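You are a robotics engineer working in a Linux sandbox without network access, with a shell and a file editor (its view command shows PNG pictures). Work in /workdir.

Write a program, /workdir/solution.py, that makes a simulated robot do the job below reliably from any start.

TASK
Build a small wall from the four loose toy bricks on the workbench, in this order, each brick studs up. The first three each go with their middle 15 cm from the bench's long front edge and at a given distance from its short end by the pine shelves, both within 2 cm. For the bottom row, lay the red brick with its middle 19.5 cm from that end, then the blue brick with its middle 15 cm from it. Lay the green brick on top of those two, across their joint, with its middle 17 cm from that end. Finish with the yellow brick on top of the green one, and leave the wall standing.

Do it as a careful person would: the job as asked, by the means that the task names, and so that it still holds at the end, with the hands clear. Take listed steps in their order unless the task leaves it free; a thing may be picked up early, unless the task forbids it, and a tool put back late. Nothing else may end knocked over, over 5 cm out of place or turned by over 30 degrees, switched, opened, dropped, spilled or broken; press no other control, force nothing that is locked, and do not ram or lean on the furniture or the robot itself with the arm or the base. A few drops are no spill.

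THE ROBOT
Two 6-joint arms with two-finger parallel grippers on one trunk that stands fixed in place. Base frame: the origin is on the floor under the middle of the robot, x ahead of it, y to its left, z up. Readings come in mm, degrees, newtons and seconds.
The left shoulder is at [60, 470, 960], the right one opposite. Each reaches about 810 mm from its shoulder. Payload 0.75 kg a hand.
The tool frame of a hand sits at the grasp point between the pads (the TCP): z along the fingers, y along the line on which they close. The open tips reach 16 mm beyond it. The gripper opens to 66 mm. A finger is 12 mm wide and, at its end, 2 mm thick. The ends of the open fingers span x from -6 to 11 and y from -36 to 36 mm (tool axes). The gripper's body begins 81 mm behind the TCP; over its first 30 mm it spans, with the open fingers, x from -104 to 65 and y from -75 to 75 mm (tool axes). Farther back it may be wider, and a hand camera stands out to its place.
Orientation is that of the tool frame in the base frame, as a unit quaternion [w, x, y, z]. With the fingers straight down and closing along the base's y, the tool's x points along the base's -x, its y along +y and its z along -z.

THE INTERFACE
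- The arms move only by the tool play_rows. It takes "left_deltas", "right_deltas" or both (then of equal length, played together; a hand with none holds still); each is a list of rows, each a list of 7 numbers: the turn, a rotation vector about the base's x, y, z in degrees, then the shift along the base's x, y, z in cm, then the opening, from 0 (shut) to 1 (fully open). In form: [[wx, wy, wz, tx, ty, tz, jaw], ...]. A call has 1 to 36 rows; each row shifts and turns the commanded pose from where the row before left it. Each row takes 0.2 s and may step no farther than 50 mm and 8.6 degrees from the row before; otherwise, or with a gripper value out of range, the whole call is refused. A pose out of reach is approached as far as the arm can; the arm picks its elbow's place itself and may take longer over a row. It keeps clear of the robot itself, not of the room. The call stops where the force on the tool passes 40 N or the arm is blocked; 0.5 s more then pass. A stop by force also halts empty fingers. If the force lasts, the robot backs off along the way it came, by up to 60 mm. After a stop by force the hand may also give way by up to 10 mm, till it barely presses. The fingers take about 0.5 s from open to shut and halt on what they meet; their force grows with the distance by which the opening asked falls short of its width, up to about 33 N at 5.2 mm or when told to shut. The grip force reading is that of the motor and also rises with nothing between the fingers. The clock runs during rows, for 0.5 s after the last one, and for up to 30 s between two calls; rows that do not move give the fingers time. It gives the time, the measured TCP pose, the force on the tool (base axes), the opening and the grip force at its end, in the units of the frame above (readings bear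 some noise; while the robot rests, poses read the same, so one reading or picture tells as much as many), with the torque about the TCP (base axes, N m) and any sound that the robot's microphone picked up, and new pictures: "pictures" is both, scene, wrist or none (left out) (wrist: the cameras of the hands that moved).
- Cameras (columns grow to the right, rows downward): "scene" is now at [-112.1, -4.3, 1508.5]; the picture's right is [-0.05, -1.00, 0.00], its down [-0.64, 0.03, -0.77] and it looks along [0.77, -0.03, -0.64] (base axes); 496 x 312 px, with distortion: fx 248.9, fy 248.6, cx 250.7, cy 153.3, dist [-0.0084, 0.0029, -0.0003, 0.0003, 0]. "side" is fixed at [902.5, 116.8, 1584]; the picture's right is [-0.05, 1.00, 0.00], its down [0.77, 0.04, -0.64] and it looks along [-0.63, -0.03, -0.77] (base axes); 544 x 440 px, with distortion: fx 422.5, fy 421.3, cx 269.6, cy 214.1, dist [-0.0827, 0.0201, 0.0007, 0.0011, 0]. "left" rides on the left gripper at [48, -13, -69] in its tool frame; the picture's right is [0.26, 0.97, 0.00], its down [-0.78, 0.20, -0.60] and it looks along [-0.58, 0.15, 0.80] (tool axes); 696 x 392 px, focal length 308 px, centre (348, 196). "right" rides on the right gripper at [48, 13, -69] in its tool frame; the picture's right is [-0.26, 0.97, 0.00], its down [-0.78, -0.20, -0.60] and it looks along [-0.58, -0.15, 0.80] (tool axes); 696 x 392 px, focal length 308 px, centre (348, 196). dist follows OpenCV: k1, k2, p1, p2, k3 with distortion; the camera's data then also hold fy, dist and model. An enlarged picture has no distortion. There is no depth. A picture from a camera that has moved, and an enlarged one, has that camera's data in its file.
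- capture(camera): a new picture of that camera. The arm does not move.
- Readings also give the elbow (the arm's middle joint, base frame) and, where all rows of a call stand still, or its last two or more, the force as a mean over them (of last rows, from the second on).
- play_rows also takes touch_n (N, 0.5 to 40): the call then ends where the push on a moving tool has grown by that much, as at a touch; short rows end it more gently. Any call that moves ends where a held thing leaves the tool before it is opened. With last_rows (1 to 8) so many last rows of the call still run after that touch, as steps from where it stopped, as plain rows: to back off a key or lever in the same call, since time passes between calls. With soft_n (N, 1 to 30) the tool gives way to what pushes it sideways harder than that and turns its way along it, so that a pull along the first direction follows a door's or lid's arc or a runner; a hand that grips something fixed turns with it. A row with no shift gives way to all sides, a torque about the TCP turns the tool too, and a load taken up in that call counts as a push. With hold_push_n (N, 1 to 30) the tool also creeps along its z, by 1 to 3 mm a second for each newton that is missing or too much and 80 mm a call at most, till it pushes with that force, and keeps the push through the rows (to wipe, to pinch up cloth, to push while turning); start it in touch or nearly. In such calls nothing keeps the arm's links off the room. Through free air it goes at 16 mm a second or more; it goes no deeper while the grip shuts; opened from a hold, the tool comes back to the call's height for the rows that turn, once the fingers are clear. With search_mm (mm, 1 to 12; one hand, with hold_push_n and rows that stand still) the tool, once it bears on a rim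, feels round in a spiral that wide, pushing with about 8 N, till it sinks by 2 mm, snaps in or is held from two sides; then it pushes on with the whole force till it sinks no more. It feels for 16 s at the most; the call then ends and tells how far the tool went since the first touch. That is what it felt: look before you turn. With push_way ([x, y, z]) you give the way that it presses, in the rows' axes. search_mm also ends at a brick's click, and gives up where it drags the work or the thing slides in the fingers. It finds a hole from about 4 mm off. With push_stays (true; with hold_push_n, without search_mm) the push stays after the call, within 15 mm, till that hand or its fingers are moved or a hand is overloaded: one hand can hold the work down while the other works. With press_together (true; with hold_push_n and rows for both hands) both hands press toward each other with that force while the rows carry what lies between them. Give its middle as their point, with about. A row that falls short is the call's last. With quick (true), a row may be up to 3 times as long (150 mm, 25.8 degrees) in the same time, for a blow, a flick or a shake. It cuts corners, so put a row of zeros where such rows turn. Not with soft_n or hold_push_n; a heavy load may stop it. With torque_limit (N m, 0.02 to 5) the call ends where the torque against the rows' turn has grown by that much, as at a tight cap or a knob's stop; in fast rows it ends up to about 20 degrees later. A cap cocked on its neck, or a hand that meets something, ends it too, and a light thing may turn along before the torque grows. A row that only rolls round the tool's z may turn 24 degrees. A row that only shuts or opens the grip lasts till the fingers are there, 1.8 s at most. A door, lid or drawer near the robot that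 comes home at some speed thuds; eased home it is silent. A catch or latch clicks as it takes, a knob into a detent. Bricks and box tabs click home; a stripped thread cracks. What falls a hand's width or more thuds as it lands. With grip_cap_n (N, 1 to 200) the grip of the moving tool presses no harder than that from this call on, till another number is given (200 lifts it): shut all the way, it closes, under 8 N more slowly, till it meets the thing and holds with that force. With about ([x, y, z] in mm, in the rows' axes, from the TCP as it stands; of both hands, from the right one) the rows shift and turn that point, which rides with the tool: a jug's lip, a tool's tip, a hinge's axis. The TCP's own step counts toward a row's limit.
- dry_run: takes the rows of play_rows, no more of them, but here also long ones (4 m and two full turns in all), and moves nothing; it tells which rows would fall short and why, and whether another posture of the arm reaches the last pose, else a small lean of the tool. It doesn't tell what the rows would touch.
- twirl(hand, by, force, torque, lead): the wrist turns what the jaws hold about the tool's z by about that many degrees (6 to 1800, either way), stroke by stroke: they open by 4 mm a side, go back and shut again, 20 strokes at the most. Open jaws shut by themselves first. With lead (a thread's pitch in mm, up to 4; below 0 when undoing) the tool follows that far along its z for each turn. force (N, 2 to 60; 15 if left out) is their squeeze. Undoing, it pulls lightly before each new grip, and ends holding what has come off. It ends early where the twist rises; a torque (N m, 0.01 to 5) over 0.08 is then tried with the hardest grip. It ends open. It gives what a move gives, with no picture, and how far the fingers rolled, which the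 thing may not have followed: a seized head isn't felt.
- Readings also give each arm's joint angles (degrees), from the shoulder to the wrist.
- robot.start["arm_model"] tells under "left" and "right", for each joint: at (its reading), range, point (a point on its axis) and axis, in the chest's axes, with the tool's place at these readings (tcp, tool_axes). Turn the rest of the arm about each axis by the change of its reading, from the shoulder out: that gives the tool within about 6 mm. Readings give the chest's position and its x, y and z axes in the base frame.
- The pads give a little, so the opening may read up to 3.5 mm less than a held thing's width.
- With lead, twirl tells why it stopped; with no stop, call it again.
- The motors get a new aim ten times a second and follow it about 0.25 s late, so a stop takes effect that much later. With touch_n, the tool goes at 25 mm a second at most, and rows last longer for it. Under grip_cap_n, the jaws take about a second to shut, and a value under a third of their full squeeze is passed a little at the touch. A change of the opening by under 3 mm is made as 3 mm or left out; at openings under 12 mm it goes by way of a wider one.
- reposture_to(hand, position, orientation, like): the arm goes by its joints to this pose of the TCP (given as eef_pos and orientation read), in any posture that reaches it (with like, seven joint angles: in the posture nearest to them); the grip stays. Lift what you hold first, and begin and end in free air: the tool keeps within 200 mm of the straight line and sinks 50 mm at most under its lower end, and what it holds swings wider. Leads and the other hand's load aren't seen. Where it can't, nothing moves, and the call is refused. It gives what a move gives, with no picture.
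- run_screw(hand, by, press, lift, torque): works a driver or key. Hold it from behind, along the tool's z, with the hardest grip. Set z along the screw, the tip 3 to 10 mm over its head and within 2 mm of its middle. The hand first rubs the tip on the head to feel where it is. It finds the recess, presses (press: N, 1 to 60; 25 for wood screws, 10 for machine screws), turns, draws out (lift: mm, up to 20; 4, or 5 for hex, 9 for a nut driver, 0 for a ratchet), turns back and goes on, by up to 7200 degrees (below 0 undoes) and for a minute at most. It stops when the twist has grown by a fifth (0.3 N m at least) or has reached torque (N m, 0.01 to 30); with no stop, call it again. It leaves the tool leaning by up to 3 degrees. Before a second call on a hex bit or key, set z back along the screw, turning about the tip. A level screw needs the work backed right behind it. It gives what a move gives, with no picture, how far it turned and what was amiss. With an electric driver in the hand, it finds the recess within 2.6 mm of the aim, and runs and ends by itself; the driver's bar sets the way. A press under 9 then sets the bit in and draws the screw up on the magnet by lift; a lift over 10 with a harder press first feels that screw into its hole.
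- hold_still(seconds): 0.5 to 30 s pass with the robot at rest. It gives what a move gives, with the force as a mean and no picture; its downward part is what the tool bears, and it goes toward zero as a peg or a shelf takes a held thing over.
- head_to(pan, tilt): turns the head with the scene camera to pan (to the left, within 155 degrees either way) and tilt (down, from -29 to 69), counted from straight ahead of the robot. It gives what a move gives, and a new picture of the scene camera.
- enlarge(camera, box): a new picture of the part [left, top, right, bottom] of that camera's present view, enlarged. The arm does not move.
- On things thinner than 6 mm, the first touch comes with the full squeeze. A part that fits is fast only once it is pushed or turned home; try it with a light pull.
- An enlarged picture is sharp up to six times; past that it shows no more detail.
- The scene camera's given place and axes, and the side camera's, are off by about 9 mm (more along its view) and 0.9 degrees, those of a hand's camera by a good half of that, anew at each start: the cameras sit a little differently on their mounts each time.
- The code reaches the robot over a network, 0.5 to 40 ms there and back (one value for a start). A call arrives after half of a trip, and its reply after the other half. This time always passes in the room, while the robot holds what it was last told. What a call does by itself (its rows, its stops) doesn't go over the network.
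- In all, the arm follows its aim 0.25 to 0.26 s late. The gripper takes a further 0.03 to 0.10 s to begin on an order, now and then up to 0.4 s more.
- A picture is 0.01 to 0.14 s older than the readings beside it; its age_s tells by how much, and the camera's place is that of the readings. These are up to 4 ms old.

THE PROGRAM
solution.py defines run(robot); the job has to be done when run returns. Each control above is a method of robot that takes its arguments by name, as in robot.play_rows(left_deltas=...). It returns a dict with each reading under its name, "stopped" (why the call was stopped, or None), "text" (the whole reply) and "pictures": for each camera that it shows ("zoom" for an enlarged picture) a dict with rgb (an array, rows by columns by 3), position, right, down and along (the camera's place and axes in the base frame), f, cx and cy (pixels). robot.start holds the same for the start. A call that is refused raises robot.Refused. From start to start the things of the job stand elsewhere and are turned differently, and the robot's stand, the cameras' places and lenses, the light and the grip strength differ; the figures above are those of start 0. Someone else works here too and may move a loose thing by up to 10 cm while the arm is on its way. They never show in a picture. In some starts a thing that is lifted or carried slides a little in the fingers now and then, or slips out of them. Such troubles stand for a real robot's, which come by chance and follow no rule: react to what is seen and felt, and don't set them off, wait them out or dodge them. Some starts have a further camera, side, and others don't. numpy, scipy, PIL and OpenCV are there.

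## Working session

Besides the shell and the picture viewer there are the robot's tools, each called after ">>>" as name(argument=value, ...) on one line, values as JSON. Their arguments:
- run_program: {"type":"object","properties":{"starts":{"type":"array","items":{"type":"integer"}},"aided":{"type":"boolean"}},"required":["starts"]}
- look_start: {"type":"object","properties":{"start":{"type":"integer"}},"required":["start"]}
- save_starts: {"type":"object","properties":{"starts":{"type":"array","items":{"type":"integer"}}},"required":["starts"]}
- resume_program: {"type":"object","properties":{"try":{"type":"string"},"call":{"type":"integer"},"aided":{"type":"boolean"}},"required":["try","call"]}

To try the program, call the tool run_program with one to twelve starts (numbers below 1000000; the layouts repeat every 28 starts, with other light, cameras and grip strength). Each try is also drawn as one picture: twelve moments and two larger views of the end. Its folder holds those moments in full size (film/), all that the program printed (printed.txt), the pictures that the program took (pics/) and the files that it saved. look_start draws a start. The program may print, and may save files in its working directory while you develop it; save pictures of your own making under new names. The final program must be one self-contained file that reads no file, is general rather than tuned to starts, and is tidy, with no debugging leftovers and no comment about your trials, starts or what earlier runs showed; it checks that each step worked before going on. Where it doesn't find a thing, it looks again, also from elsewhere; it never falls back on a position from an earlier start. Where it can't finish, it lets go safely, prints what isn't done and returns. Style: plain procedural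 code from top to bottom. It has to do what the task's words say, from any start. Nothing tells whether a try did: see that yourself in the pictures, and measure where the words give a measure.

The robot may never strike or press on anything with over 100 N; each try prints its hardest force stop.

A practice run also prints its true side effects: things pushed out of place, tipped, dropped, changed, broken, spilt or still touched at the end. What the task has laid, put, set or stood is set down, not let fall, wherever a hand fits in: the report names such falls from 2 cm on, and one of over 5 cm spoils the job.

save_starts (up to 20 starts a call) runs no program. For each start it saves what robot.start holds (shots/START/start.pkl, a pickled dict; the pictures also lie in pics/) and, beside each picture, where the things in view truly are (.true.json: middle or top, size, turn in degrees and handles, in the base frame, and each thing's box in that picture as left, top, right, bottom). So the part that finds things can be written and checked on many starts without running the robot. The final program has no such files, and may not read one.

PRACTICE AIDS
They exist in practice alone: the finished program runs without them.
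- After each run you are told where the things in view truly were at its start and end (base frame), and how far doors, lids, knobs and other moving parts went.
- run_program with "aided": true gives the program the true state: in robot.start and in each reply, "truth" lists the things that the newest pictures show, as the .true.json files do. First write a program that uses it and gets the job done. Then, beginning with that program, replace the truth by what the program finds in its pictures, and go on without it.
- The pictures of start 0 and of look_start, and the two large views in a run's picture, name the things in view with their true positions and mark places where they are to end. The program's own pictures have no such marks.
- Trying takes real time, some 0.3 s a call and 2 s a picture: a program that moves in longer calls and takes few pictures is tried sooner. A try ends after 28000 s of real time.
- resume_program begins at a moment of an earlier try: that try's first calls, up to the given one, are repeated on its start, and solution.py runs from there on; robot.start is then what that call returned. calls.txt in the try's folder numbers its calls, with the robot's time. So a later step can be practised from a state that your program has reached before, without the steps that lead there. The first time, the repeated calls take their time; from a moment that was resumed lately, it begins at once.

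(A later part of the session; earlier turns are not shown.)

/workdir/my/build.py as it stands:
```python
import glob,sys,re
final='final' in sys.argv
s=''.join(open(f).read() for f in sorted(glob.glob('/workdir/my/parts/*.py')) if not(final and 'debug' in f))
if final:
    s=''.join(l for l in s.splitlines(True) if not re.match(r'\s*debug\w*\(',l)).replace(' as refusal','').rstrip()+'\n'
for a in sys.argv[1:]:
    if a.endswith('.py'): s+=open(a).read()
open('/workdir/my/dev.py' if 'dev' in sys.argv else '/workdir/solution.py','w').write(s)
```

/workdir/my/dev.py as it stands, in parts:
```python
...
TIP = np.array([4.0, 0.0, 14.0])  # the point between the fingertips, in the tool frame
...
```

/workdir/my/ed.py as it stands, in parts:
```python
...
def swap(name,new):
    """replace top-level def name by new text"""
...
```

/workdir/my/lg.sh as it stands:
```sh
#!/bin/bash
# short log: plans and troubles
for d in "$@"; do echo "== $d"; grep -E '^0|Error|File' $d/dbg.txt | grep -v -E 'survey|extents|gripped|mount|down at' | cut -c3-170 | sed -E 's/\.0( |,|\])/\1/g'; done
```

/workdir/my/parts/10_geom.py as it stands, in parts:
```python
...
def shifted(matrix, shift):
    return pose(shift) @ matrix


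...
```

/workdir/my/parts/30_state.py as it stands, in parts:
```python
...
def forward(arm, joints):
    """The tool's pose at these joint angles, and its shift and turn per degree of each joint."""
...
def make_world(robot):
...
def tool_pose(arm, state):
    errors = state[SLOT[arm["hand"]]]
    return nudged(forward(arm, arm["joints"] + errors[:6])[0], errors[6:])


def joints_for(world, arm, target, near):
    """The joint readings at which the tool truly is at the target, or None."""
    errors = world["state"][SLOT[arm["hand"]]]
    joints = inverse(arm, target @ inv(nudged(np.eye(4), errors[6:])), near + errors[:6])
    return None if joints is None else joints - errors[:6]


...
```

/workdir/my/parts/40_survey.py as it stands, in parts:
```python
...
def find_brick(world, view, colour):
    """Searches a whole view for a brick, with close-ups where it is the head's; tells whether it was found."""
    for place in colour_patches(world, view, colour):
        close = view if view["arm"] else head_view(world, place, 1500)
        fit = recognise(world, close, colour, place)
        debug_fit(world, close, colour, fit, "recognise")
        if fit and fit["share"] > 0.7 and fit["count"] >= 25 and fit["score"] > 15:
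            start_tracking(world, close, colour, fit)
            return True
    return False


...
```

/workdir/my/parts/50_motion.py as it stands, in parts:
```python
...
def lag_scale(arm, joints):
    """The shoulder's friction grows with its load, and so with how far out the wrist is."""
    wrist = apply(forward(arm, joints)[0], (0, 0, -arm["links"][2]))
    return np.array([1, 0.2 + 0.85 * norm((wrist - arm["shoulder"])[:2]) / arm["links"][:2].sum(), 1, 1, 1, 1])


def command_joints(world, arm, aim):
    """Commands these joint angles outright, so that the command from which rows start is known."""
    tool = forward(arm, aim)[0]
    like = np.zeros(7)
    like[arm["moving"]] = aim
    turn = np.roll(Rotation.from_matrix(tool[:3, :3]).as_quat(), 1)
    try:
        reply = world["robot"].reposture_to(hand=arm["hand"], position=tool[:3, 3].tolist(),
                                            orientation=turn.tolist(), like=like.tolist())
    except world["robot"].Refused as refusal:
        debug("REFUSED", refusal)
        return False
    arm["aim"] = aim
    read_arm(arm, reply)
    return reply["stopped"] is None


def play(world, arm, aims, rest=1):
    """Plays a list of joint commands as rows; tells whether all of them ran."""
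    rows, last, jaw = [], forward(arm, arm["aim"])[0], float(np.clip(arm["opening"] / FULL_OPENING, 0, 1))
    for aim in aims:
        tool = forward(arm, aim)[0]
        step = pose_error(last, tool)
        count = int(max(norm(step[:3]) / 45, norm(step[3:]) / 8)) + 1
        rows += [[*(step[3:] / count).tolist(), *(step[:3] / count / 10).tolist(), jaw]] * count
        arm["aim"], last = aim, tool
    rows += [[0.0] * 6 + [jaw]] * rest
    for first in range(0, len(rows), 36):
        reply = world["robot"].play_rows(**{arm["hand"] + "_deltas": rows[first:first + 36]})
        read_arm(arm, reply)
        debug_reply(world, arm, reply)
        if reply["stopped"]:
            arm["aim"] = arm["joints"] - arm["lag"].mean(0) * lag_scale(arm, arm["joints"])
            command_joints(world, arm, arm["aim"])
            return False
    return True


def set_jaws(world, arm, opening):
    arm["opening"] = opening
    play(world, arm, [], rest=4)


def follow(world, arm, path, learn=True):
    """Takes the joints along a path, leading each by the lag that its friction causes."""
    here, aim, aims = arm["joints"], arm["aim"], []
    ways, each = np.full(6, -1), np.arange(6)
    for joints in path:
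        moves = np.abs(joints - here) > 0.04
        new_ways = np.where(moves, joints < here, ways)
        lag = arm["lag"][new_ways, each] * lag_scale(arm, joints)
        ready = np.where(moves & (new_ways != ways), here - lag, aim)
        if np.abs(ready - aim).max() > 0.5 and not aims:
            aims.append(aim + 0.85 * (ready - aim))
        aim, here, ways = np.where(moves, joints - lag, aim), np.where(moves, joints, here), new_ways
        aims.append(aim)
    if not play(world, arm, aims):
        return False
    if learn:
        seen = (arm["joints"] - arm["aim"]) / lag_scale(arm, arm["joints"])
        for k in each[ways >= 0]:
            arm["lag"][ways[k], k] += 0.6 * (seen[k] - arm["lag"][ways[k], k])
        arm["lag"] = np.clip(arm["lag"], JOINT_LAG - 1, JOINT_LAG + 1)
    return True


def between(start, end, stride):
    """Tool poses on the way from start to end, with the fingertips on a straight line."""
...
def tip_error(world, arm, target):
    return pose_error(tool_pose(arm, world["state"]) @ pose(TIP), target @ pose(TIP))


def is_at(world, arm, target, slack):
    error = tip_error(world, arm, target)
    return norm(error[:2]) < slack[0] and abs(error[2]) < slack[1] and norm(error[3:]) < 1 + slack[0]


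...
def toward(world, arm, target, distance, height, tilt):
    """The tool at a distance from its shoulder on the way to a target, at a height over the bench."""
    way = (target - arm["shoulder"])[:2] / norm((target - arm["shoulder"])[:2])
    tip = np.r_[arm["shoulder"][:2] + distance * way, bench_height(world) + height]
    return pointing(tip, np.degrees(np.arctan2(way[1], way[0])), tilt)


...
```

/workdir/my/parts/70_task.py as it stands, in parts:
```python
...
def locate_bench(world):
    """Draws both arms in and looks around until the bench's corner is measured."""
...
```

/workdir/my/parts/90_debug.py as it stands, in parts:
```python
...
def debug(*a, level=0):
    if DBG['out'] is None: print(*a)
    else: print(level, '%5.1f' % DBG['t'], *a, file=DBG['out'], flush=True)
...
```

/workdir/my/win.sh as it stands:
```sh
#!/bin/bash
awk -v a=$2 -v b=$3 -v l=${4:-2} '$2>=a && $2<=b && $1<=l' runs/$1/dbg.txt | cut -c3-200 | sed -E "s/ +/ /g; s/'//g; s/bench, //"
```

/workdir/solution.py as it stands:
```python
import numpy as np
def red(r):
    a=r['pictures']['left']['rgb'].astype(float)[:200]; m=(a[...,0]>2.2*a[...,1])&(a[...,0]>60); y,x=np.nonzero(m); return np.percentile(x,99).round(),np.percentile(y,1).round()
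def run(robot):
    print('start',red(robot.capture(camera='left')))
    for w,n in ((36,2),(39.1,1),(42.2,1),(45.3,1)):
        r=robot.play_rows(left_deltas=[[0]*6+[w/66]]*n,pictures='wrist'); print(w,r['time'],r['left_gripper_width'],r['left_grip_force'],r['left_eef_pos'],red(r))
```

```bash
def build_wall(world):
    """Looks, plans one move and makes it, over and over; gives the laid bricks and what stopped the work."""
    laid, setbacks = [], 0
    for moves_left in range(MOST_MOVES, -1, -1):
        survey(world)
        laid = laid_bricks(world, laid)
        if len(laid) == len(COLOURS):
            return laid, None
        colour = COLOURS[len(laid)]
        plan = next_move(world, laid) if moves_left and colour in world["bricks"] else None
        debug_plan(world, plan, laid)
        if plan is None:
            setbacks += 1
            if setbacks > 3 or not moves_left:
                break
            if colour not in world["bricks"]:
                seek(world, colour)
        elif plan["arm"]["calibrated"]:
            if not make_move(world, plan, laid):
                world["failures"].append(plan)
                loosen(world, plan["arm"]["hand"], [0.3] * 6)
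            park(world, plan["arm"])
        for arm in [plan["arm"]] if plan else world["arms"]:
            if not arm["calibrated"]:
                calibrate(world, arm)
                park(world, arm)
    return laid, f"the {colour} brick " + ("could not be laid" if colour in world["bricks"] else "was not found")


def run(robot):
    world = make_world(robot)
    laid, trouble = build_wall(world) if locate_bench(world) else ([], "the bench's corner was not found")
    if trouble:
        print(f"Not done: {trouble}. Not in the wall: {', '.join(COLOURS[len(laid):])}.")
    for colour in laid:
        from_end, from_front, _ = bench_place(world, brick_pose(world, colour)[:3, 3]) / 10
        print(f"{colour}: row {ROW[colour] + 1}, {from_end:.1f} cm from the end, {from_front:.1f} cm from the front")
E
python3 - <<'E'
import sys; sys.path.insert(0,'/workdir/my'); from ed import *
sub('FINGER_ROOM = 8.0',"SHUT_FINGER = 5.5  # how thick a finger is where it meets a brick's top edge\nFINGER_ROOM = 8.0")
sub('# Where friction and weight','MOST_MOVES = 30\n# Where friction and weight')
sub(' parked=False,',' rest=at,')
sub('''    arm["parked"] = False
''','')
sub("def debug_fit(world, view, colour, fit):","def debug_fit(world, view, colour, fit, tag='sight'):")
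sub("debug('    fit', colour, fit and (round(fit['share'], 2).item(), int(fit['count'])), level=2)","debug('    fit', tag, colour, fit and (round(fit['share'], 2).item(), int(fit['count']), round(fit['score'])), level=2)")
sub("'tilt %.0f' % (180 - lean_of(g)),","'tilt %.0f' % (180 - lean_of(g)), 'slide %.0f room %.0f' % (norm(apply(g, TIP)[:2]), plan['room']),")
sub("round(yaw_of(plan['spot']) - 45)","round(yaw_of(plan['spot']) - 45), round(lean_of(plan['spot']))")
E
python3 my/build.py dev; cat > my/o3.py <<'E'
# planner over all layouts with true brick poses and one measured clutter map
exec(open('my/rp.py').read())
W=pickle.load(open(sorted(glob.glob('runs/008_start1/w*.pkl'))[0],'rb')); clut=np.unpackbits(W['clutter']).reshape(MAP_SIZE)
def true_world(i):
    w=make_world(R0); c,B=layout(i); w['state'][SLOT['bench']]=(c[0]-4.2,c[1]+4.2,860,45); w['side']=-1; w['clutter']=clut
    for col,t in zip(COLOURS,B): set_brick(w,col,flat_pose(*t['centre'][:2],860,t['yaw']),[1]*6)
    return w
def solve_world(w):
    laid=[]; s=''; T=0
    for k in range(14):
        laid=laid_bricks(w,laid)
        if len(laid)==4: break
        t=time.time(); p=next_move(w,laid); T=max(T,time.time()-t)
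        if p is None: s+=' NONE'; break
        s+=' %s%s%s%d%s%s(%.0f)'%(p['colour'][0].upper() if p['spot'] is None else p['colour'][0],'<' if p['arm']['hand']=='left' else '>','l' if p['size']>30 else 'w',round(180-lean_of(brick_pose(w,p['colour'])@p['grasp'])),'s'*bool(norm(apply(p['grasp'],TIP)[:2])>1),'k'*int(round((p['room']-13)*.3)),p['cost'])
        wh=wall_pose(w,p['colour'],laid) if p['spot'] is None else laid_flat(p['spot'],860)
        set_brick(w,p['colour'],wh,[1]*6)
    return s+' %.0fs'%T
def one(i): return '%2d'%i+solve_world(true_world(i))
if __name__=='__main__':
    from multiprocessing import Pool
    for r in Pool().map(one,range(28)): print(r)
E
nproc; export OMP_NUM_THREADS=1 OPENBLAS_NUM_THREADS=1; time python3 my/o3.py
```

```text
2
 0 r<w35(4) R<l15(0) B<l30(0) G<l15(0) Y<l15(0) 2s
 1 R<l25(0) B<l25(0) G<l25(0) Y<l25(0) 1s
 2 R<l25(0) B>w35(1) G<l25(0) Y<l25(0) 1s
 3 r<w25(3) R<l20(0) B<l15(0) G<l15(0) Y<l20(0) 1s
 4 r<w30(3) R<l25(0) B<l25(1) G<l25(0) Y<l25(0) 1s
 5 R<l25(0) B>w35(1) G<l30(1) Y<l25(0) 1s
 6 R<l40(3) B>w35(1) G<l25(2) Y<l25(0) 1s
 7 R<l20(0) B<l15(0) G<l15(0) Y<l15(0) 1s
 8 r<w40(6) R<l20(0) b>l25(3) B<l15(0) G<l15(0) Y<l15(0) 2s
 9 R<l30(0) B>w35(1) G<l25(0) Y<l25(0) 1s
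10 R>w45(3) b>l35(5) B>w35(1) G<l35(2) y<w30(4) Y<l35(2) 1s
11 R<l40(3) b>l30(4) B<l25(0) G<l25(1) Y<l25(0) 1s
12 r<w25(3) R<l15(0) B<l15(0) G<l20(0) Y<l15(0) 1s
13 R<l30(0) B>w40(3) G<l25(0) Y<l25(0) 1s
14 r<w45(9) R<l25(0) B<l25(0) g<w25(3) G<l25(0) Y<l25(0) 4s
15 R<l15(0) B<l35(2) G<l15(0) Y<l15(0) 1s
16 R<l35(1) B>w35(2) G<l45(4) Y<l35(2) 1s
17 R<l35(3) b>l40(6) B<l25(0) G<l25(0) Y<l25(1) 1s
18 R<l25(0) B<l40(2) g<w20(3) G<l25(0) Y<l30(0) 1s
19 R<l30(0) B<l25(0) G<l15(0) Y<l20(0) 1s
20 r<w50k(11) R<l25(0) b>l25(4) B<l25(0) G<l25(0) Y<l25(0) 4s
21 R<l15(0) B<l20(0) G<l15(0) Y<l20(0) 1s
22 R>w55sk(13) B>w40(4) G<l40(2) Y<l40(2) 3s
23 r<w25(3) R<l25(0) b<w45(6) B<l25(0) G<l25(0) Y<l25(0) 1s
24 b<l25(3) r<w20(3) R<l25(0) B<l25(0) G<l25(0) Y<l25(0) 1s
25 R<l25(0) B<l25(0) G<l25(0) Y<l25(0) 1s
26 R<l40(2) B<l45(6) G<l25(1) Y<l25(0) 1s
27 R<l25(0) B<l25(0) G<l20(0) Y<l20(0) 1s
real	0m53.573s
user	1m38.328s
sys	0m2.636s
```

```bash
cd /workdir && python3 my/build.py
```

```text
(no output)
```

>>> run_program(starts=[1,10,20,22])

```text
start 1: the program ran to its end; ended at 193 s after 148 calls; force stops 0; side effects: none; picture: runs/010_start1/film.png
truly, at the start (base frame, mm): building block middle [485.0, 187.0, 867.0], turned 16.0 degrees; bare front strip of the workbench top [1131.0, 679.0, 860.0], turned -135.0 degrees; building block middle [386.0, 44.0, 867.0], turned 118.0 degrees; building block middle [531.0, 141.0, 867.0], turned -82.0 degrees; building block middle [481.0, 98.0, 867.0], turned 174.0 degrees; wood screw middle [583.0, -166.0, 898.0], slid to 0.0 (shut 0.0, open 15.0); batten with a screw middle [583.0, -166.0, 877.0], turned -135.0 degrees; orange-banded battery pack middle [624.0, -58.0, 885.0], turned -135.0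 degrees; cordless driver chuck middle [659.0, -211.0, 885.0], turned to 0.0 degrees (shut 0.0, open 360.0); cordless driver trigger middle [675.0, -135.0, 885.0], slid to -0.0 (shut 0.0, open 8.0); cordless driver middle [674.0, -129.0, 885.0], turned -135.0 degrees
truly, at the end (base frame, mm): building block middle [548.0, 55.0, 867.0], turned 44.0 degrees; bare front strip of the workbench top [1131.0, 679.0, 860.0], turned -135.0 degrees; building block middle [517.0, 19.0, 867.0], turned 44.0 degrees; building block middle [532.0, 37.0, 881.0], turned -135.0 degrees; building block middle [533.0, 37.0, 895.0], turned -135.0 degrees; wood screw middle [583.0, -166.0, 898.0], slid to 0.0 (shut 0.0, open 15.0); batten with a screw middle [583.0, -166.0, 877.0], turned -135.0 degrees; cordless driver chuck middle [659.0, -211.0, 885.0], turned to 0.0 degrees (shut 0.0, open 360.0)
truly, parts that move: wood screw slides from 0 (shut) to 15 (open) mm: 0 at the start, 0 to 0 on the way, 0 at the end; cordless driver chuck turns from 0 (shut) to 360 (open) degrees: 0 at the start, 0 to 0 on the way, 0 at the end; cordless driver trigger slides from 0 (shut) to 8 (open) mm: -0 at the start, -0 to -0 on the way, -0 at the end; bench drawer marked drivers slides from 0 (shut) to 464 (open) mm: 0 at the start, 0 to 0 on the way, 0 at the end; battery charger drain key slides from 0 (shut) to 3 (open) mm: -0 at the start, -0 to -0 on the way, -0 at the end
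red: row 1, 19.7 cm from the end, 15.4 cm from the front
blue: row 1, 14.9 cm from the end, 15.8 cm from the front
green: row 2, 17.3 cm from the end, 15.7 cm from the front
yellow: row 3, 17.4 cm from the end, 15.7 cm from the front

start 10: the program ran to its end; ended at 307 s after 216 calls; force stops 0; side effects: none; picture: runs/010_start10/film.png
truly, at the start (base frame, mm): building block middle [537.0, -22.0, 867.0], turned 178.0 degrees; bare front strip of the workbench top [1167.0, 643.0, 860.0], turned -135.0 degrees; building block middle [590.0, -64.0, 867.0], turned -75.0 degrees; building block middle [481.0, 112.0, 867.0], turned -37.0 degrees; building block middle [511.0, 48.0, 867.0], turned -42.0 degrees; wood screw middle [619.0, -202.0, 898.0], slid to 0.0 (shut 0.0, open 15.0); batten with a screw middle [619.0, -202.0, 877.0], turned -135.0 degrees; orange-banded battery pack middle [659.0, -94.0, 885.0], turned -135.0 degrees; cordless driver trigger middle [711.0, -170.0, 885.0], slid to -0.0 (shut 0.0, open 8.0); cordless driver chuck middle [695.0, -246.0, 885.0], turned to 0.0 degrees (shut 0.0, open 360.0); cordless driver middle [709.0, -164.0, 885.0], turned -135.0 degrees
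truly, at the end (base frame, mm): building block middle [582.0, 21.0, 867.0], turned -134.0 degrees; bare front strip of the workbench top [1167.0, 643.0, 860.0], turned -135.0 degrees; building block middle [550.0, -11.0, 867.0], turned 45.0 degrees; building block middle [566.0, 5.0, 881.0], turned 45.0 degrees; building block middle [565.0, 7.0, 895.0], turned 46.0 degrees; wood screw middle [619.0, -202.0, 898.0], slid to 0.0 (shut 0.0, open 15.0); batten with a screw middle [619.0, -202.0, 877.0], turned -135.0 degrees
truly, parts that move: wood screw slides from 0 (shut) to 15 (open) mm: 0 at the start, 0 to 0 on the way, 0 at the end; cordless driver trigger slides from 0 (shut) to 8 (open) mm: -0 at the start, -0 to -0 on the way, -0 at the end; cordless driver chuck turns from 0 (shut) to 360 (open) degrees: 0 at the start, 0 to 0 on the way, 0 at the end; bench drawer marked drivers slides from 0 (shut) to 464 (open) mm: 0 at the start, 0 to 0 on the way, 0 at the end; battery charger drain key slides from 0 (shut) to 3 (open) mm: -0 at the start, -0 to -0 on the way, -0 at the end
red: row 1, 19.7 cm from the end, 15.3 cm from the front
blue: row 1, 15.2 cm from the end, 15.3 cm from the front
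green: row 2, 17.4 cm from the end, 15.3 cm from the front
yellow: row 3, 17.5 cm from the end, 15.1 cm from the front

start 20: the program ran to its end; ended at 69 s after 56 calls; force stops 0; side effects: none; picture: runs/010_start20/film.png
truly, at the start (base frame, mm): building block middle [617.0, 21.0, 867.0], turned -79.0 degrees; building block middle [532.0, -49.0, 867.0], turned 112.0 degrees; building block middle [506.0, 133.0, 867.0], turned 56.0 degrees; building block middle [432.0, 11.0, 867.0], turned -119.0 degrees; wood screw middle [583.0, -166.0, 898.0], slid to 0.0 (shut 0.0, open 15.0); batten with a screw middle [583.0, -166.0, 877.0], turned -135.0 degrees; orange-banded battery pack middle [624.0, -58.0, 885.0], turned -135.0 degrees; cordless driver trigger middle [675.0, -135.0, 885.0], slid to -0.0 (shut 0.0, open 8.0)
truly, at the end (base frame, mm): building block middle [712.0, 23.0, 867.0], turned -80.0 degrees; bare front strip of the workbench top [1131.0, 679.0, 860.0], turned -135.0 degrees; building block middle [532.0, -49.0, 867.0], turned 112.0 degrees; building block middle [506.0, 133.0, 867.0], turned 56.0 degrees; building block middle [432.0, 11.0, 867.0], turned -119.0 degrees; wood screw middle [583.0, -166.0, 898.0], slid to 0.0 (shut 0.0, open 15.0); batten with a screw middle [583.0, -166.0, 877.0], turned -135.0 degrees
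truly, parts that move: wood screw slides from 0 (shut) to 15 (open) mm: 0 at the start, 0 to 0 on the way, 0 at the end; cordless driver trigger slides from 0 (shut) to 8 (open) mm: -0 at the start, -0 to -0 on the way, -0 at the end; cordless driver chuck turns from 0 (shut) to 360 (open) degrees: 0 at the start, 0 to 0 on the way, 0 at the end; battery charger drain key slides from 0 (shut) to 3 (open) mm: -0 at the start, -0 to -0 on the way, -0 at the end; bench drawer marked drivers slides from 0 (shut) to 464 (open) mm: 0 at the start, 0 to 0 on the way, 0 at the end
Not done: the red brick could not be laid. Not in the wall: red, blue, green, yellow.

start 22: the program ran to its end; ended at 301 s after 219 calls; force stops 0; side effects: none; picture: runs/010_start22/film.png
truly, at the start (base frame, mm): building block middle [653.0, 0.0, 867.0], turned -146.0 degrees; bare front strip of the workbench top [1202.0, 679.0, 860.0], turned -135.0 degrees; building block middle [576.0, -49.0, 867.0], turned -137.0 degrees; building block middle [650.0, 196.0, 867.0], turned 17.0 degrees; building block middle [520.0, 48.0, 867.0], turned 72.0 degrees; wood screw middle [654.0, -166.0, 898.0], slid to 0.0 (shut 0.0, open 15.0); batten with a screw middle [654.0, -166.0, 877.0], turned -135.0 degrees; orange-banded battery pack middle [695.0, -58.0, 885.0], turned -135.0 degrees; cordless driver chuck middle [730.0, -211.0, 885.0], turned to 0.0 degrees (shut 0.0, open 360.0); cordless driver trigger middle [746.0, -135.0, 885.0], slid to -0.0 (shut 0.0, open 8.0)
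truly, at the end (base frame, mm): building block middle [616.0, 54.0, 867.0], turned -135.0 degrees; bare front strip of the workbench top [1202.0, 679.0, 860.0], turned -135.0 degrees; building block middle [585.0, 24.0, 867.0], turned -135.0 degrees; building block middle [602.0, 38.0, 881.0], turned 45.0 degrees; building block middle [602.0, 39.0, 895.0], turned 44.0 degrees
truly, parts that move: wood screw slides from 0 (shut) to 15 (open) mm: 0 at the start, 0 to 0 on the way, 0 at the end; cordless driver chuck turns from 0 (shut) to 360 (open) degrees: 0 at the start, 0 to 0 on the way, 0 at the end; cordless driver trigger slides from 0 (shut) to 8 (open) mm: -0 at the start, -0 to -0 on the way, -0 at the end; bench drawer marked drivers slides from 0 (shut) to 464 (open) mm: 0 at the start, 0 to 0 on the way, 0 at the end; battery charger drain key slides from 0 (shut) to 3 (open) mm: -0 at the start, -0 to -0 on the way, -0 at the end
red: row 1, 19.5 cm from the end, 15.3 cm from the front
blue: row 1, 15.1 cm from the end, 15.2 cm from the front
green: row 2, 17.4 cm from the end, 15.4 cm from the front
yellow: row 3, 17.5 cm from the end, 15.4 cm from the front
```

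```bash
cd /workdir; my/lg.sh runs/010_start{1,10,20,22} | head -90
```

```text
== runs/010_start1
  0 PLAN 0 red left size 40 tilt 25 slide 0 room 13 cost 0.2 wall
 25.5 PLAN 0 red left size 40 tilt 25 slide 0 room 13 cost 0.1 wall
 62.8 PLAN 1 blue left size 40 tilt 25 slide 0 room 13 cost 0.3 wall
106.3   pushed [-0.3  1.   0.3  0.3 -0.2  0.1]
113.5 PLAN 2 green left size 40 tilt 25 slide 0 room 13 cost 0.1 wall
154.8 PLAN 3 yellow left size 40 tilt 25 slide 0 room 13 cost 0.3 wall
176.8    grip change [ 0.2  0.2 -2.1  1.7 -1.   1. ] width 38.8
192.5 cpu 31
== runs/010_start10
  0 PLAN 0 red right size 20 tilt 45 slide 0 room 13 cost 3.3 wall
 25.8 PLAN 0 red right size 20 tilt 45 slide 0 room 13 cost 3.3 wall
 53.6 REFOUND blue [142.1 219.1   0. ] 0
 73.1 REFOUND blue [142.2 219.1  -0. ] 0
 83.3 PLAN 1 blue right size 40 tilt 35 slide 0 room 13 cost 4.9 ([80, 70, 0], -210, 0)
131.6 PLAN 1 blue right size 20 tilt 35 slide 0 room 13 cost 0.8 wall
175.3 PLAN 2 green left size 40 tilt 35 slide 0 room 13 cost 1.6 wall
189 PLAN 2 green left size 40 tilt 35 slide 0 room 13 cost 1.6 wall
227.9 PLAN 3 yellow left size 20 tilt 30 slide 0 room 13 cost 4.3 ([290, 70, 0], -210, 0)
269.1 PLAN 3 yellow left size 40 tilt 35 slide 0 room 13 cost 1.4 wall
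306.8 cpu 69
== runs/010_start20
  0 PLAN 0 red left size 20 tilt 50 slide 0 room 16 cost 10.6 ([380, 70, 0], 0, 0)
 25.7 PLAN 0 red left size 20 tilt 50 slide 0 room 16 cost 10.6 ([410, 70, 0], 60, 0)
 36.1 REFOUND red [290.6 293.1   0. ] 0
 39.6 PICK: seen True [-21.2  86.7  20.2   0.2   0.    0.2]
 39.6 MOVE FAILED None 36.0
 45.7 PLAN none
 63.3 PLAN none
 63.3 PLAN none
 63.3 PLAN none
 63.3 cpu 28
== runs/010_start22
  0 PLAN 0 red right size 20 tilt 55 slide 8 room 16 cost 14.6 wall
 28.5 PLAN 0 red left size 40 tilt 50 slide 7 room 16 cost 13.2 wall
 46.1 PLAN 0 red left size 40 tilt 50 slide 4 room 16 cost 11.4 wall
 56 REFOUND red [208.2 153.6   0. ] 0
 60.7 PICK: seen True [ 36.9  23.7 -47.8   0.7   0.    0.6]
 60.7 MOVE FAILED None 56.1
 66.9 PLAN 0 red left size 40 tilt 40 slide 0 room 13 cost 2.8 wall
 94.4 LAY: not down
 94.4 MOVE FAILED red 38.8
114.5 PLAN 0 red left size 40 tilt 40 slide 0 room 13 cost 2.4 wall
159.9 PLAN 1 blue right size 20 tilt 40 slide 0 room 13 cost 4.1 wall
196.6 REFOUND yellow [128.2  73.8   1.4] 27
206.4 PLAN 2 green left size 40 tilt 40 slide 0 room 13 cost 2.5 wall
259.7 PLAN 3 yellow left size 40 tilt 40 slide 0 room 13 cost 1.8 wall
300.7 cpu 63
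```

```bash
cd /workdir && my/win.sh 010_start22 80 94.5 1 | grep -v -E 'view|grip change'; echo; my/win.sh 010_start1 92 114 1 | grep -v -E 'view|grip change'; echo; my/win.sh 010_start22 218 252 1 | grep -v -E 'view|grip change' | head -32; cat runs/010*/dbg.txt | grep 'fit recog' | cut -c22- | tr '\n' ' '
```

```text
 80.1 settle [-1.4 -0.5 -0.3 -0.1 0.2 -0.2] [ 4.1 -2. 5.9]
 80.1 pick 0 [-1.4 -0.4 -0.3 -0. 0.2 -0.1]
 81.8 gripped 38.8
 85.7 lay [ 0.9 0.2 -1. -0.3 -0.2 -0.3]
 87.5 settle [-0.7 0.7 -1.3 0.4 0. -0.2] [ 16.3 -12. -5.5]
 87.5 lay [-0.5 0.4 -5.9 0.5 -0.1 0.2]
 89.2 down 1.5 behind 0.2 gap 4.4 [ 6.7 -4.7 3.5]
 90.1 down 3.0 behind 3.8 gap 6.4 [-22.2 14.9 -0.6]
 91.3 down 4.5 behind 2.8 gap 4.0 [ 5.9 -4.8 4.6]
 92.4 down 6.0 behind 3.6 gap 3.2 [-0.4 0.4 3.6]
 93.5 down 7.5 behind 6.8 gap 5.0 [-12.3 8.7 1.7]
 94.4 LAY: not down
 94.4 MOVE FAILED red 38.8

 92.7 down 7.5 behind 1.7 gap -0.0 [-5.1 6.1 3. ]
 92.7 down at [ 1.4 -2. 0.2 -0.4 -0.5 0.4]
100.3 settle [-0.9 -0. -0.4 0. 0.1 -0.2] [-14.8 18.9 -1.4]
102.5 settle [ 0.1 1. -2.9 0.1 0.2 0. ] [ 0.9 -1.6 6. ]
103.5 settle [ 0.4 0.6 0.3 0.1 0.1 -0. ] [ 2.3 -4.1 4.4]
106.3 pushed [-0.3 1. 0.3 0.3 -0.2 0.1]
113.5 survey 36 bench [295.1 27.6 860. 45.7] r [196.8 154.1 0. ] -0/0 b [149. 158.3 0. ] -1/0 g [246. 81.4 -0. ] 53/0 y [180.2 76.7 0. ] -51/0
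113.5 PLAN 2 green left size 40.0 tilt 25 slide 0 room 13 cost 0.1 wall

219.0 settle [-0.5 -0.2 -2.9 0.2 0.2 -0.2] [-14.9 5.4 2.4]
219.0 pick 18 [-0.3 -0.1 -2.8 0.3 0.2 -0.2]
219.0 pick 0 [ -0.3 -0.1 -20.8 0.3 0.2 -0.2]
221.0 settle [ 1. 0.7 3.3 -0.2 -0.3 0.1] [-28.2 6.9 0.3]
222.1 settle [-0.2 0.3 1.2 -0.2 0.1 0.4] [12.3 -3.4 -3.3]
223.0 settle [ 0.1 0.1 1.9 -0.1 -0.3 -0.2] [31.8 -8.2 -3.4]
223.9 settle [ 0. 0.1 1.9 -0.1 -0.3 -0.2] [21.2 -6.6 -4.8]
224.8 settle [-0.3 0.1 0.9 -0.1 0.3 0.4] [24.6 -7.1 -4.8]
224.8 pick 0 [-0.4 0. 0.9 -0.1 0.3 0.4]
226.6 gripped 38.8
233.0 lay [ 2.5 -1. -12. 0.2 -0. -0. ]
235.2 settle [ 2. 1.4 0.5 -0.2 0.4 0.4] [-20. 15.2 0. ]
236.3 settle [-0.2 2.2 0.6 0.5 -0.2 -0.3] [-23.6 15.9 0.1]
237.4 settle [ 0.9 -1.3 1.2 -0.1 -0.4 -0.3] [ 24. -18.2 -3.6]
238.6 settle [-0.6 1.1 -1.6 0.3 0.2 0.2] [-22.4 16.4 -0.9]
239.7 settle [ 1.5 -0.3 4.3 -0.1 -0.3 0.3] [ 5. -2.6 6.8]
239.7 lay [ 2.4 -0.7 -0.3 -0.3 -0.7 0.8]
241.9 settle [-0.6 0.5 -3.8 0.3 0.4 -0.1] [11.6 -6.8 -5.4]
243.0 settle [ 0.6 1.8 -1.6 0.2 0.2 0.2] [-13.1 9.6 2.3]
243.9 settle [ 0.3 -0.5 1. -0.1 -0.3 -0.1] [-22.1 16.1 -0.7]
243.9 lay [-0.1 -0.7 -3.5 -0. -0. -0.2]
245.9 down 1.5 behind -1.7 gap 0.0 [-2. 1.4 4.8]
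246.8 down 3.0 behind -0.2 gap 0.1 [-9.6 7.4 4.1]
247.7 down 4.5 behind 1.3 gap 0.2 [-2.3 2.8 5.5]
248.7 down 6.0 behind 2.6 gap 0.0 [ 6.4 -5.5 8.2]
249.6 down at [ 0.4 -0.3 0.2 -0.2 0.1 0.2]
nise red (0.99, 66, 89) nise blue (0.95, 61, 74) nise green (0.99, 67, 103) nise yellow (0.96, 53, 75) nise blue (0.69, 18, 8) nise green None nise green None nise red (0.96, 45, 40) nise blue (1.0, 40, 53) nise green (1.0, 42, 64) nise yellow (1.0, 42, 59) nise yellow None nise blue (0.98, 46, 51) nise yellow (0.61, 25, 10) nise blue (1.0, 45, 60) nise green (0.92, 23, 11) nise green None nise green None nise green None nise green None nise yellow None nise green (0.6, 26, 44) nise red (0.67, 26, 18) nise red (0.65, 24, 9) nise red (0.98, 45, 49) nise blue (0.98, 41, 48) nise green (1.0, 42, 60) nise yellow (0.98, 43, 61) nise red (0.95, 56, 58) nise yellow None nise green None nise red (1.0, 46, 66) nise blue (1.0, 50, 66) nise green (1.0, 48, 56) nise yellow (1.0, 52, 75) nise yellow None nise yellow None nise red (1.0, 57, 92) nise green None nise yellow (0.63, 24, 8) nise yellow (0.61, 27, 15) nise yellow None nise yellow (0.7, 40, 20) nise yellow (1.0, 52, 73) 
```

```bash
cd /workdir && cat > /tmp/e.py <<'E'
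import sys; sys.path.insert(0,'/workdir/my'); from ed import *
swap('move','''
def spare_shoulder(arm, joints):
    """The shoulder sticks most. If tilting the hand a little does as well as moving it, it stays where it is."""
    tool, slopes = forward(arm, joints)
    axis = slopes[3:, 1]
    per_degree = np.linalg.lstsq(slopes, np.r_[np.radians(np.cross(tool[:3, :3] @ TIP, axis)), axis], rcond=None)[0]
    back = arm["joints"][1] - joints[1]
    return joints + per_degree * back / per_degree[1] if abs(back) < SPARE_TILT * abs(per_degree[1]) else None


def move(world, arm, targets, stride=16.0, learn=True):
    """Moves the tool through true poses; tells whether it could and did."""
    path, last = [arm["joints"]], tool_pose(arm, world["state"])
    for target in targets:
        for tool in between(last, target, stride):
            path.append(joints_for(world, arm, tool, path[-1]))
            if path[-1] is None:
                debug("OUT OF REACH", tool[:3, 3])
                return False
        last = target
    spared = [spare_shoulder(arm, joints) for joints in path[1:]]
    return follow(world, arm, path[1:] if any(joints is None for joints in spared) else spared, learn)
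''')
sub('norm(error[3:]) < 1 + slack[0]','norm(error[3:]) < SPARE_TILT + 1')
sub('MOST_MOVES = 30\n','MOST_MOVES = 30\nSPARE_TILT = 2.5  # how far the hand may tilt off its course to save the shoulder a small move\n')
sub('''    here, aim, aims = arm["joints"], arm["aim"], []
''','''    here, aim, aims = arm["joints"], slack_aim(arm), []
''')
sub('''            arm["aim"] = arm["joints"] - arm["lag"].mean(0) * lag_scale(arm, arm["joints"])
''','''            arm["aim"] = slack_aim(arm)
''')
sub('''def command_joints(''','''def slack_aim(arm):
    """The command that holds the joints where they are without urging them either way."""
    return arm["joints"] - arm["lag"].mean(0) * lag_scale(arm, arm["joints"])


def command_joints(''')
sub('SHUT_FINGER = 5.5','SHUT_FINGER = 3.5')
sub('''fit["share"] > 0.7 and fit["count"] >= 25 and fit["score"] > 15''','''fit["share"] > 0.75 and fit["count"] >= 20 and fit["score"] > 0.55 * fit["count"]''')
E
python3 /tmp/e.py; cat > /tmp/x.py <<'E'
def real_run(robot):
    world=make_world(robot); locate_bench(world); arm=world['arms'][0]; tg=np.array([800,250,860.])
    def rep(t,T): print(t,'elbow %.1f'%(arm['joints'][2]-11.3),arm['force'],tip_error(world,arm,T))
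    set_jaws(world,arm,0)
    T=toward(world,arm,tg,690,60,38); move(world,arm,[T]); rep('go',T)
    rng=np.random.default_rng(0); E=[]
    for k in range(16):
        T2=shifted(T,rng.normal(0,2,3)); move(world,arm,[T2],4); E.append(tip_error(world,arm,T2))
    print(np.std(E,0),np.abs(E).max(0)); print((arm['lag']*10))
    for d in (740,760,772,780,785,789,750):
        T=toward(world,arm,tg,d,50,62); ok=move(world,arm,[T],4); rep((d,ok),T)
        T=shifted(T,(0,0,-12)); ok=move(world,arm,[T],4); rep(('  dn',ok),T)
E
python3 my/build.py /tmp/x.py
```

```text
(no output)
```

>>> run_program(starts=[1])

```text
start 1: the program ran to its end; ended at 60 s after 38 calls; force stops 0; side effects: none; picture: runs/011_start1/film.png
truly, at the start (base frame, mm): building block middle [485.0, 187.0, 867.0], turned 16.0 degrees; bare front strip of the workbench top [1131.0, 679.0, 860.0], turned -135.0 degrees; building block middle [386.0, 44.0, 867.0], turned 118.0 degrees; building block middle [531.0, 141.0, 867.0], turned -82.0 degrees; building block middle [481.0, 98.0, 867.0], turned 174.0 degrees; wood screw middle [583.0, -166.0, 898.0], slid to 0.0 (shut 0.0, open 15.0); batten with a screw middle [583.0, -166.0, 877.0], turned -135.0 degrees; orange-banded battery pack middle [624.0, -58.0, 885.0], turned -135.0 degrees; cordless driver chuck middle [659.0, -211.0, 885.0], turned to 0.0 degrees (shut 0.0, open 360.0); cordless driver trigger middle [675.0, -135.0, 885.0], slid to -0.0 (shut 0.0, open 8.0); cordless driver middle [674.0, -129.0, 885.0], turned -135.0 degrees
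truly, at the end (base frame, mm): building block middle [485.0, 187.0, 867.0], turned 16.0 degrees; bare front strip of the workbench top [1131.0, 679.0, 860.0], turned -135.0 degrees; building block middle [386.0, 44.0, 867.0], turned 118.0 degrees; building block middle [531.0, 141.0, 867.0], turned -82.0 degrees; building block middle [481.0, 98.0, 867.0], turned 174.0 degrees; rechargeable battery middle [867.0, 175.0, 884.0], turned -135.0 degrees; rechargeable battery middle [888.0, 197.0, 884.0], turned -135.0 degrees; rechargeable battery middle [908.0, 216.0, 884.0], turned -135.0 degrees; rechargeable battery middle [928.0, 236.0, 884.0], turned -135.0 degrees; battery charger drain key middle [811.0, 16.0, 887.0], slid to -0.0 (shut 0.0, open 3.0); battery tester middle [976.0, 127.0, 885.0], turned -135.0 degrees; battery charger middle [856.0, 21.0, 886.0], turned -135.0 degrees; oscilloscope probe middle [1052.0, 234.0, 866.0], turned -135.0 degrees; bench drawer marked drivers middle [689.0, 18.0, 704.0], slid to 0.0 (shut 0.0, open 464.0); orange-banded battery pack middle [624.0, -58.0, 885.0], turned -135.0 degrees; hard disk middle [820.0, -113.0, 865.0], turned 45.0 degrees
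truly, parts that move: wood screw slides from 0 (shut) to 15 (open) mm: 0 at the start, 0 to 0 on the way, 0 at the end; cordless driver chuck turns from 0 (shut) to 360 (open) degrees: 0 at the start, 0 to 0 on the way, 0 at the end; cordless driver trigger slides from 0 (shut) to 8 (open) mm: -0 at the start, -0 to -0 on the way, -0 at the end; battery charger drain key slides from 0 (shut) to 3 (open) mm: -0 at the start, -0 to -0 on the way, -0 at the end; bench drawer marked drivers slides from 0 (shut) to 464 (open) mm: 0 at the start, 0 to 0 on the way, 0 at the end
go elbow 36.9 [-24.9   7.   -1.5] [ 1.  -0.2  0.6 -0.1 -0.3  0.3]
[0.9 0.5 2.  0.2 0.7 0.2] [2.  1.4 6.3 0.3 1.5 0.3]
[[-1.2  4.   1.1 -0.7 -2.8 -0.9]
 [ 1.3 27.  10.3  1.2  3.7  0.1]]
(740, True) elbow 47.3 [-1.7 -1.   5.2] [ 0.4 -0.7  1.2 -0.2 -0.3 -0. ]
('  dn', True) elbow 47.4 [ 4.2 -1.8  4.3] [-0.5  0.5  1.1  0.  -0.   0.2]
(760, True) elbow 36.2 [-26.8   8.3   1.6] [-0.4  0.3 -2.1 -0.1 -0.1  0.2]
('  dn', True) elbow 37.5 [ 4.4 -2.   4.9] [ 0.2 -0.1 -0.9  0.1  0.2  0.1]
(772, True) elbow 29.1 [-28.9  10.    2.3] [ 0.1 -1.1  1.4 -0.1  0.  -0.4]
('  dn', True) elbow 32.3 [19.8 -7.3 -0.5] [ 0.3 -0.5  4.1  0.8  1.7 -0.2]
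(780, True) elbow 22.3 [-31.6   7.8   2.2] [ 0.4 -0.7  0.3  0.1 -0.1 -0. ]
('  dn', True) elbow 25.8 [21.3 -5.6 -0.7] [ 1.  -1.   5.4  0.3  1.  -0.1]
(785, True) elbow 14.7 [-29.9   9.    1.4] [-1.  -1.6  0.3 -0.2 -0.2 -0.1]
('  dn', True) elbow 16.2 [-15.6   4.4   0.8] [-0.9 -0.7 -5.3 -0.3  0.2  0.3]
(789, True) elbow 14.8 [-19.8   7.9   1.7] [-0.5  1.1 -7.5  1.3  1.9 -0.3]
('  dn', True) elbow 18.7 [18.9 -6.5  0.1] [ 1.  -0.7  1.6  1.1  1.9 -0.4]
(750, True) elbow 42.4 [27.3 -7.1 -5.2] [ 0.4 -1.6  7.1 -1.  -0.3 -0.1]
('  dn', True) elbow 42.8 [-4.  -0.3  4.5] [ 0.8  1.7 -0.2 -0.1 -0.   0.5]
```

```bash
cd /workdir && cat runs/011_start1/printed.txt | head -5; my/lg.sh runs/011_start1 | head -20
```

```text
go elbow 36.9 [-24.9   7.   -1.5] [ 1.  -0.2  0.6 -0.1 -0.3  0.3]
[0.9 0.5 2.  0.2 0.7 0.2] [2.  1.4 6.3 0.3 1.5 0.3]
[[-1.2  4.   1.1 -0.7 -2.8 -0.9]
 [ 1.3 27.  10.3  1.2  3.7  0.1]]
(740, True) elbow 47.3 [-1.7 -1.   5.2] [ 0.4 -0.7  1.2 -0.2 -0.3 -0. ]
== runs/011_start1
 60.1 cpu 2
```

```bash
cd /workdir && cat > /tmp/x.py <<'E'
def real_run(robot):
    world=make_world(robot); locate_bench(world); arm=world['arms'][0]; tg=np.array([800,250,860.])
    T=toward(world,arm,tg,690,70,38); move(world,arm,[T])
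    rng=np.random.default_rng(0); L=[]; j0=arm['joints'].copy()
    def rec(tag,want,b): L.append((tag,want,b,arm['aim'].copy(),arm['joints'].copy(),arm['force'].copy()))
    for k in range(90):
        want=arm['joints'].copy(); j=(2,2,1)[k%3]; want[j]=j0[j]+rng.normal(0,.35); b=arm['joints'].copy()
        follow(world,arm,[want],False); rec(j,want,b)
        if k%2: b=arm['joints'].copy(); play(world,arm,[],3); rec(-1,want,b)
    pickle.dump(L,open('L.pkl','wb'))
E
python3 my/build.py /tmp/x.py
```

```text
(no output)
```

>>> run_program(starts=[1])

```text
start 1: the program ran to its end; ended at 158 s after 142 calls; force stops 0; side effects: none; picture: runs/012_start1/film.png
truly, at the start (base frame, mm): building block middle [485.0, 187.0, 867.0], turned 16.0 degrees; bare front strip of the workbench top [1131.0, 679.0, 860.0], turned -135.0 degrees; building block middle [386.0, 44.0, 867.0], turned 118.0 degrees; building block middle [531.0, 141.0, 867.0], turned -82.0 degrees; building block middle [481.0, 98.0, 867.0], turned 174.0 degrees; wood screw middle [583.0, -166.0, 898.0], slid to 0.0 (shut 0.0, open 15.0); batten with a screw middle [583.0, -166.0, 877.0], turned -135.0 degrees; orange-banded battery pack middle [624.0, -58.0, 885.0], turned -135.0 degrees; cordless driver chuck middle [659.0, -211.0, 885.0], turned to 0.0 degrees (shut 0.0, open 360.0); cordless driver trigger middle [675.0, -135.0, 885.0], slid to -0.0 (shut 0.0, open 8.0); cordless driver middle [674.0, -129.0, 885.0], turned -135.0 degrees
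truly, at the end (base frame, mm): building block middle [485.0, 187.0, 867.0], turned 16.0 degrees; bare front strip of the workbench top [1131.0, 679.0, 860.0], turned -135.0 degrees; building block middle [386.0, 44.0, 867.0], turned 118.0 degrees; building block middle [531.0, 141.0, 867.0], turned -82.0 degrees; building block middle [481.0, 98.0, 867.0], turned 174.0 degrees; rechargeable battery middle [867.0, 175.0, 884.0], turned -135.0 degrees; rechargeable battery middle [888.0, 197.0, 884.0], turned -135.0 degrees; rechargeable battery middle [908.0, 216.0, 884.0], turned -135.0 degrees; rechargeable battery middle [928.0, 236.0, 884.0], turned -135.0 degrees; battery charger drain key middle [811.0, 16.0, 887.0], slid to -0.0 (shut 0.0, open 3.0); battery charger middle [856.0, 21.0, 886.0], turned -135.0 degrees; battery tester middle [976.0, 127.0, 885.0], turned -135.0 degrees; bench drawer marked drivers middle [689.0, 18.0, 704.0], slid to 0.0 (shut 0.0, open 464.0); orange-banded battery pack middle [624.0, -58.0, 885.0], turned -135.0 degrees; oscilloscope probe middle [1052.0, 234.0, 866.0], turned -135.0 degrees; wood screw middle [583.0, -166.0, 898.0], slid to 0.0 (shut 0.0, open 15.0)
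truly, parts that move: wood screw slides from 0 (shut) to 15 (open) mm: 0 at the start, 0 to 0 on the way, 0 at the end; cordless driver chuck turns from 0 (shut) to 360 (open) degrees: 0 at the start, 0 to 0 on the way, 0 at the end; cordless driver trigger slides from 0 (shut) to 8 (open) mm: -0 at the start, -0 to -0 on the way, -0 at the end; battery charger drain key slides from 0 (shut) to 3 (open) mm: -0 at the start, -0 to -0 on the way, -0 at the end; bench drawer marked drivers slides from 0 (shut) to 464 (open) mm: 0 at the start, 0 to 0 on the way, 0 at the end
```

```bash
cd /workdir && cat > /tmp/a.py <<'E'
import pickle,numpy as np
np.set_printoptions(precision=2,suppress=True,linewidth=200)
L=pickle.load(open('runs/012_start1/L.pkl','rb'))
for j in (2,1):
    R=np.array(sorted((w[j]-b[j],a[j]-b[j],a[j]-aim[j],a[3-j]-b[3-j]) for t,w,b,aim,a,f in L if t==j))
    print('joint',j+1); print((R[::2 if j==2 else 1].T*100).round().astype(int))
D=np.array([a-b for t,w,b,aim,a,f in L if t==-1]); print(D.mean(0),D.std(0))
E
python3 /tmp/a.py
```

```text
joint 3
[[-137 -104 -102  -71  -68  -63  -59  -54  -32  -29  -21  -13   -3    3    5    9   16   21   28   32   36   45   47   56   63   65   75   89  109  143]
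 [-202 -159 -194 -110  -66  -26  -89  -46  -71  -64  -53  -93   -6  -33   24   32   -1   -1   39   26   75   76   63   55   29   55   68  135  154  129]
 [  -3    8  -28   24   65  100   33   70   24   28   30  -18   23   -4   14   18  -22  -27    6  -11   35   26   11   -6  -38  -15  -12   41   41  -20]
 [ -14  -14  -18  -10   -7   -9   -6   -8   -7   -9   -1   -5    3   -8   -1    1    1    2    1    5   12   15   12    5    7   11    8   19   10   12]]
joint 2
[[-105  -87  -81  -78  -71  -65  -61  -45  -43  -29  -27  -26  -21  -16   -8   -6   -4    3    6   10   11   16   22   27   30   31   35   37   45   52]
 [ -65  -57   -8  -51  -37  -20   -8   -7    2  -21   -6   -4   -9   -9   -5   -7   -1   -8    0    0    6   11    5   21   39   46   14   55   49   59]
 [ 307  297  340  293  301  312  320  305  311  274  288  289  279  275  270  266  160  153   49   45   49   50   37   48   63   69   33   73   59   62]
 [  25   -9  -20    4   -9   -1  -53   11  -17   44  -22   -3   -1  -10    5  -12    2  -41   15   24   20   11   17   -1   -1   -7   19  -11   17  -10]]
[-0.  0.  0. -0. -0.  0.] [0.   0.01 0.02 0.   0.03 0.  ]
```

```bash
cd /workdir && cat > /tmp/a.py <<'E'
import pickle,numpy as np
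np.set_printoptions(precision=2,suppress=True,linewidth=220)
L=[l for l in pickle.load(open('runs/012_start1/L.pkl','rb')) if l[0]>=0]
j0=L[0][2]
for t,w,b,aim,a,f in L[:24]: print(t+1,'aim',((aim-j0)[[1,2,4]]*100).round().astype(int),'got',((a-j0)[[1,2,4]]*100).round().astype(int),'lag',((a-aim)*100).round().astype(int),f)
E
python3 /tmp/a.py; sed -n 5,12p runs/012_start1/calls.txt
```

```text
3 aim [-161    9  -15] got [ 4 -8 34] lag [ -3 165 -17  -4  49  -7] [15.3 -4.1  2.9]
3 aim [-157  -37   19] got [ -4 -41  81] lag [ -3 153  -4   6  62 -17] [-20.4   6.   -4.1]
2 aim [-32 -70  66] got [ 16 -43  89] lag [ -4  48  28   6  23 -17] [-14.7   5.2  -0.3]
3 aim [-145    9   74] got [ 19 -47 123] lag [ -2 163 -56   6  49 -17] [ 6.7 -0.9  1.6]
3 aim [-142  -14  108] got [ 20  -8 132] lag [ -3 162   6   6  24 -17] [15.4 -5.1  2. ]
2 aim [-254  -37  117] got [ 15  -3 139] lag [ -2 270  34  16  22 -17] [-4.4  1.2 -6.7]
3 aim [-147   51  126] got [ 27  62 123] lag [ -2 173  11 -14  -3 -17] [-4.7  2.1 -1.9]
3 aim [-134  -30  108] got [ 18  -2 149] lag [ -3 152  28 -14  41 -17] [-18.2   5.6  -2.6]
2 aim [-291  -31  134] got [ 20 -19 171] lag [ -3 311  11 -14  37 -17] [20.5 -5.9 -1.4]
3 aim [-141 -107  155] got [ 11 -52 168] lag [ -2 152  55  -4  13  -7] [-17.2   5.8  -4. ]
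3 aim [-151  -17  153] got [ 23  -9 180] lag [ -1 174   8  -4  27 -17] [18.3 -5.1  2.9]
2 aim [-266  -38  165] got [ 14 -10 223] lag [ -4 279  28  16  58 -27] [-4.2  1.6 -7.3]
3 aim [-147 -144  207] got [ 19 -29 182] lag [ -3 166 116   6 -26 -17] [ 1.7 -0.2 -1.3]
3 aim [-141   -3  166] got [ 21 -30 180] lag [ -3 163 -27  -4  13  -7] [11.6 -2.1  2. ]
2 aim [-310  -59  165] got [  1 -30 179] lag [ -1 312  28   6  15 -27] [11.6 -3.4 -4. ]
3 aim [-159  -21  164] got [  0  -7 223] lag [ -3 160  14  -4  59  -7] [-12.9   4.8  -4.2]
3 aim [-160  -82  208] got [ -5 -99 283] lag [ -3 155 -18   6  75 -17] [-13.5   5.2  -2.4]
2 aim [-278 -128  267] got [ -12 -111  320] lag [ -4 266  17  16  53 -27] [-5.3  2.2 -7.2]
3 aim [-173   19  305] got [  9  31 311] lag [ -1 182  11   7   6  -7] [18.2 -5.1  1.6]
3 aim [-151   41  296] got [ 12  58 318] lag [ -4 163  17  -4  22 -17] [ 2.1 -0.4 -1. ]
2 aim [-271   29  302] got [  3  48 351] lag [ -3 275  19  26  49 -27] [-4.5  0.9 -6.3]
3 aim [-157   20  336] got [  8  45 346] lag [ -2 165  25  -4  10  -7] [ 5.2 -0.9 -1.5]
3 aim [-153  -86  331] got [  1 -21 369] lag [ -2 154  65  16  38 -27] [-14.3   4.8  -4.6]
2 aim [-42 -50 353] got [  7  -1 340] lag [ -2  49  49  -4 -13  -7] [ 7.4 -0.8  5.8]
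5 6.7 s head_to
6 6.7 s enlarge
7 14.5 s play_rows
8 15.5 s play_rows
9 16.4 s play_rows
10 17.6 s play_rows
11 18.7 s play_rows
12 19.7 s play_rows
```

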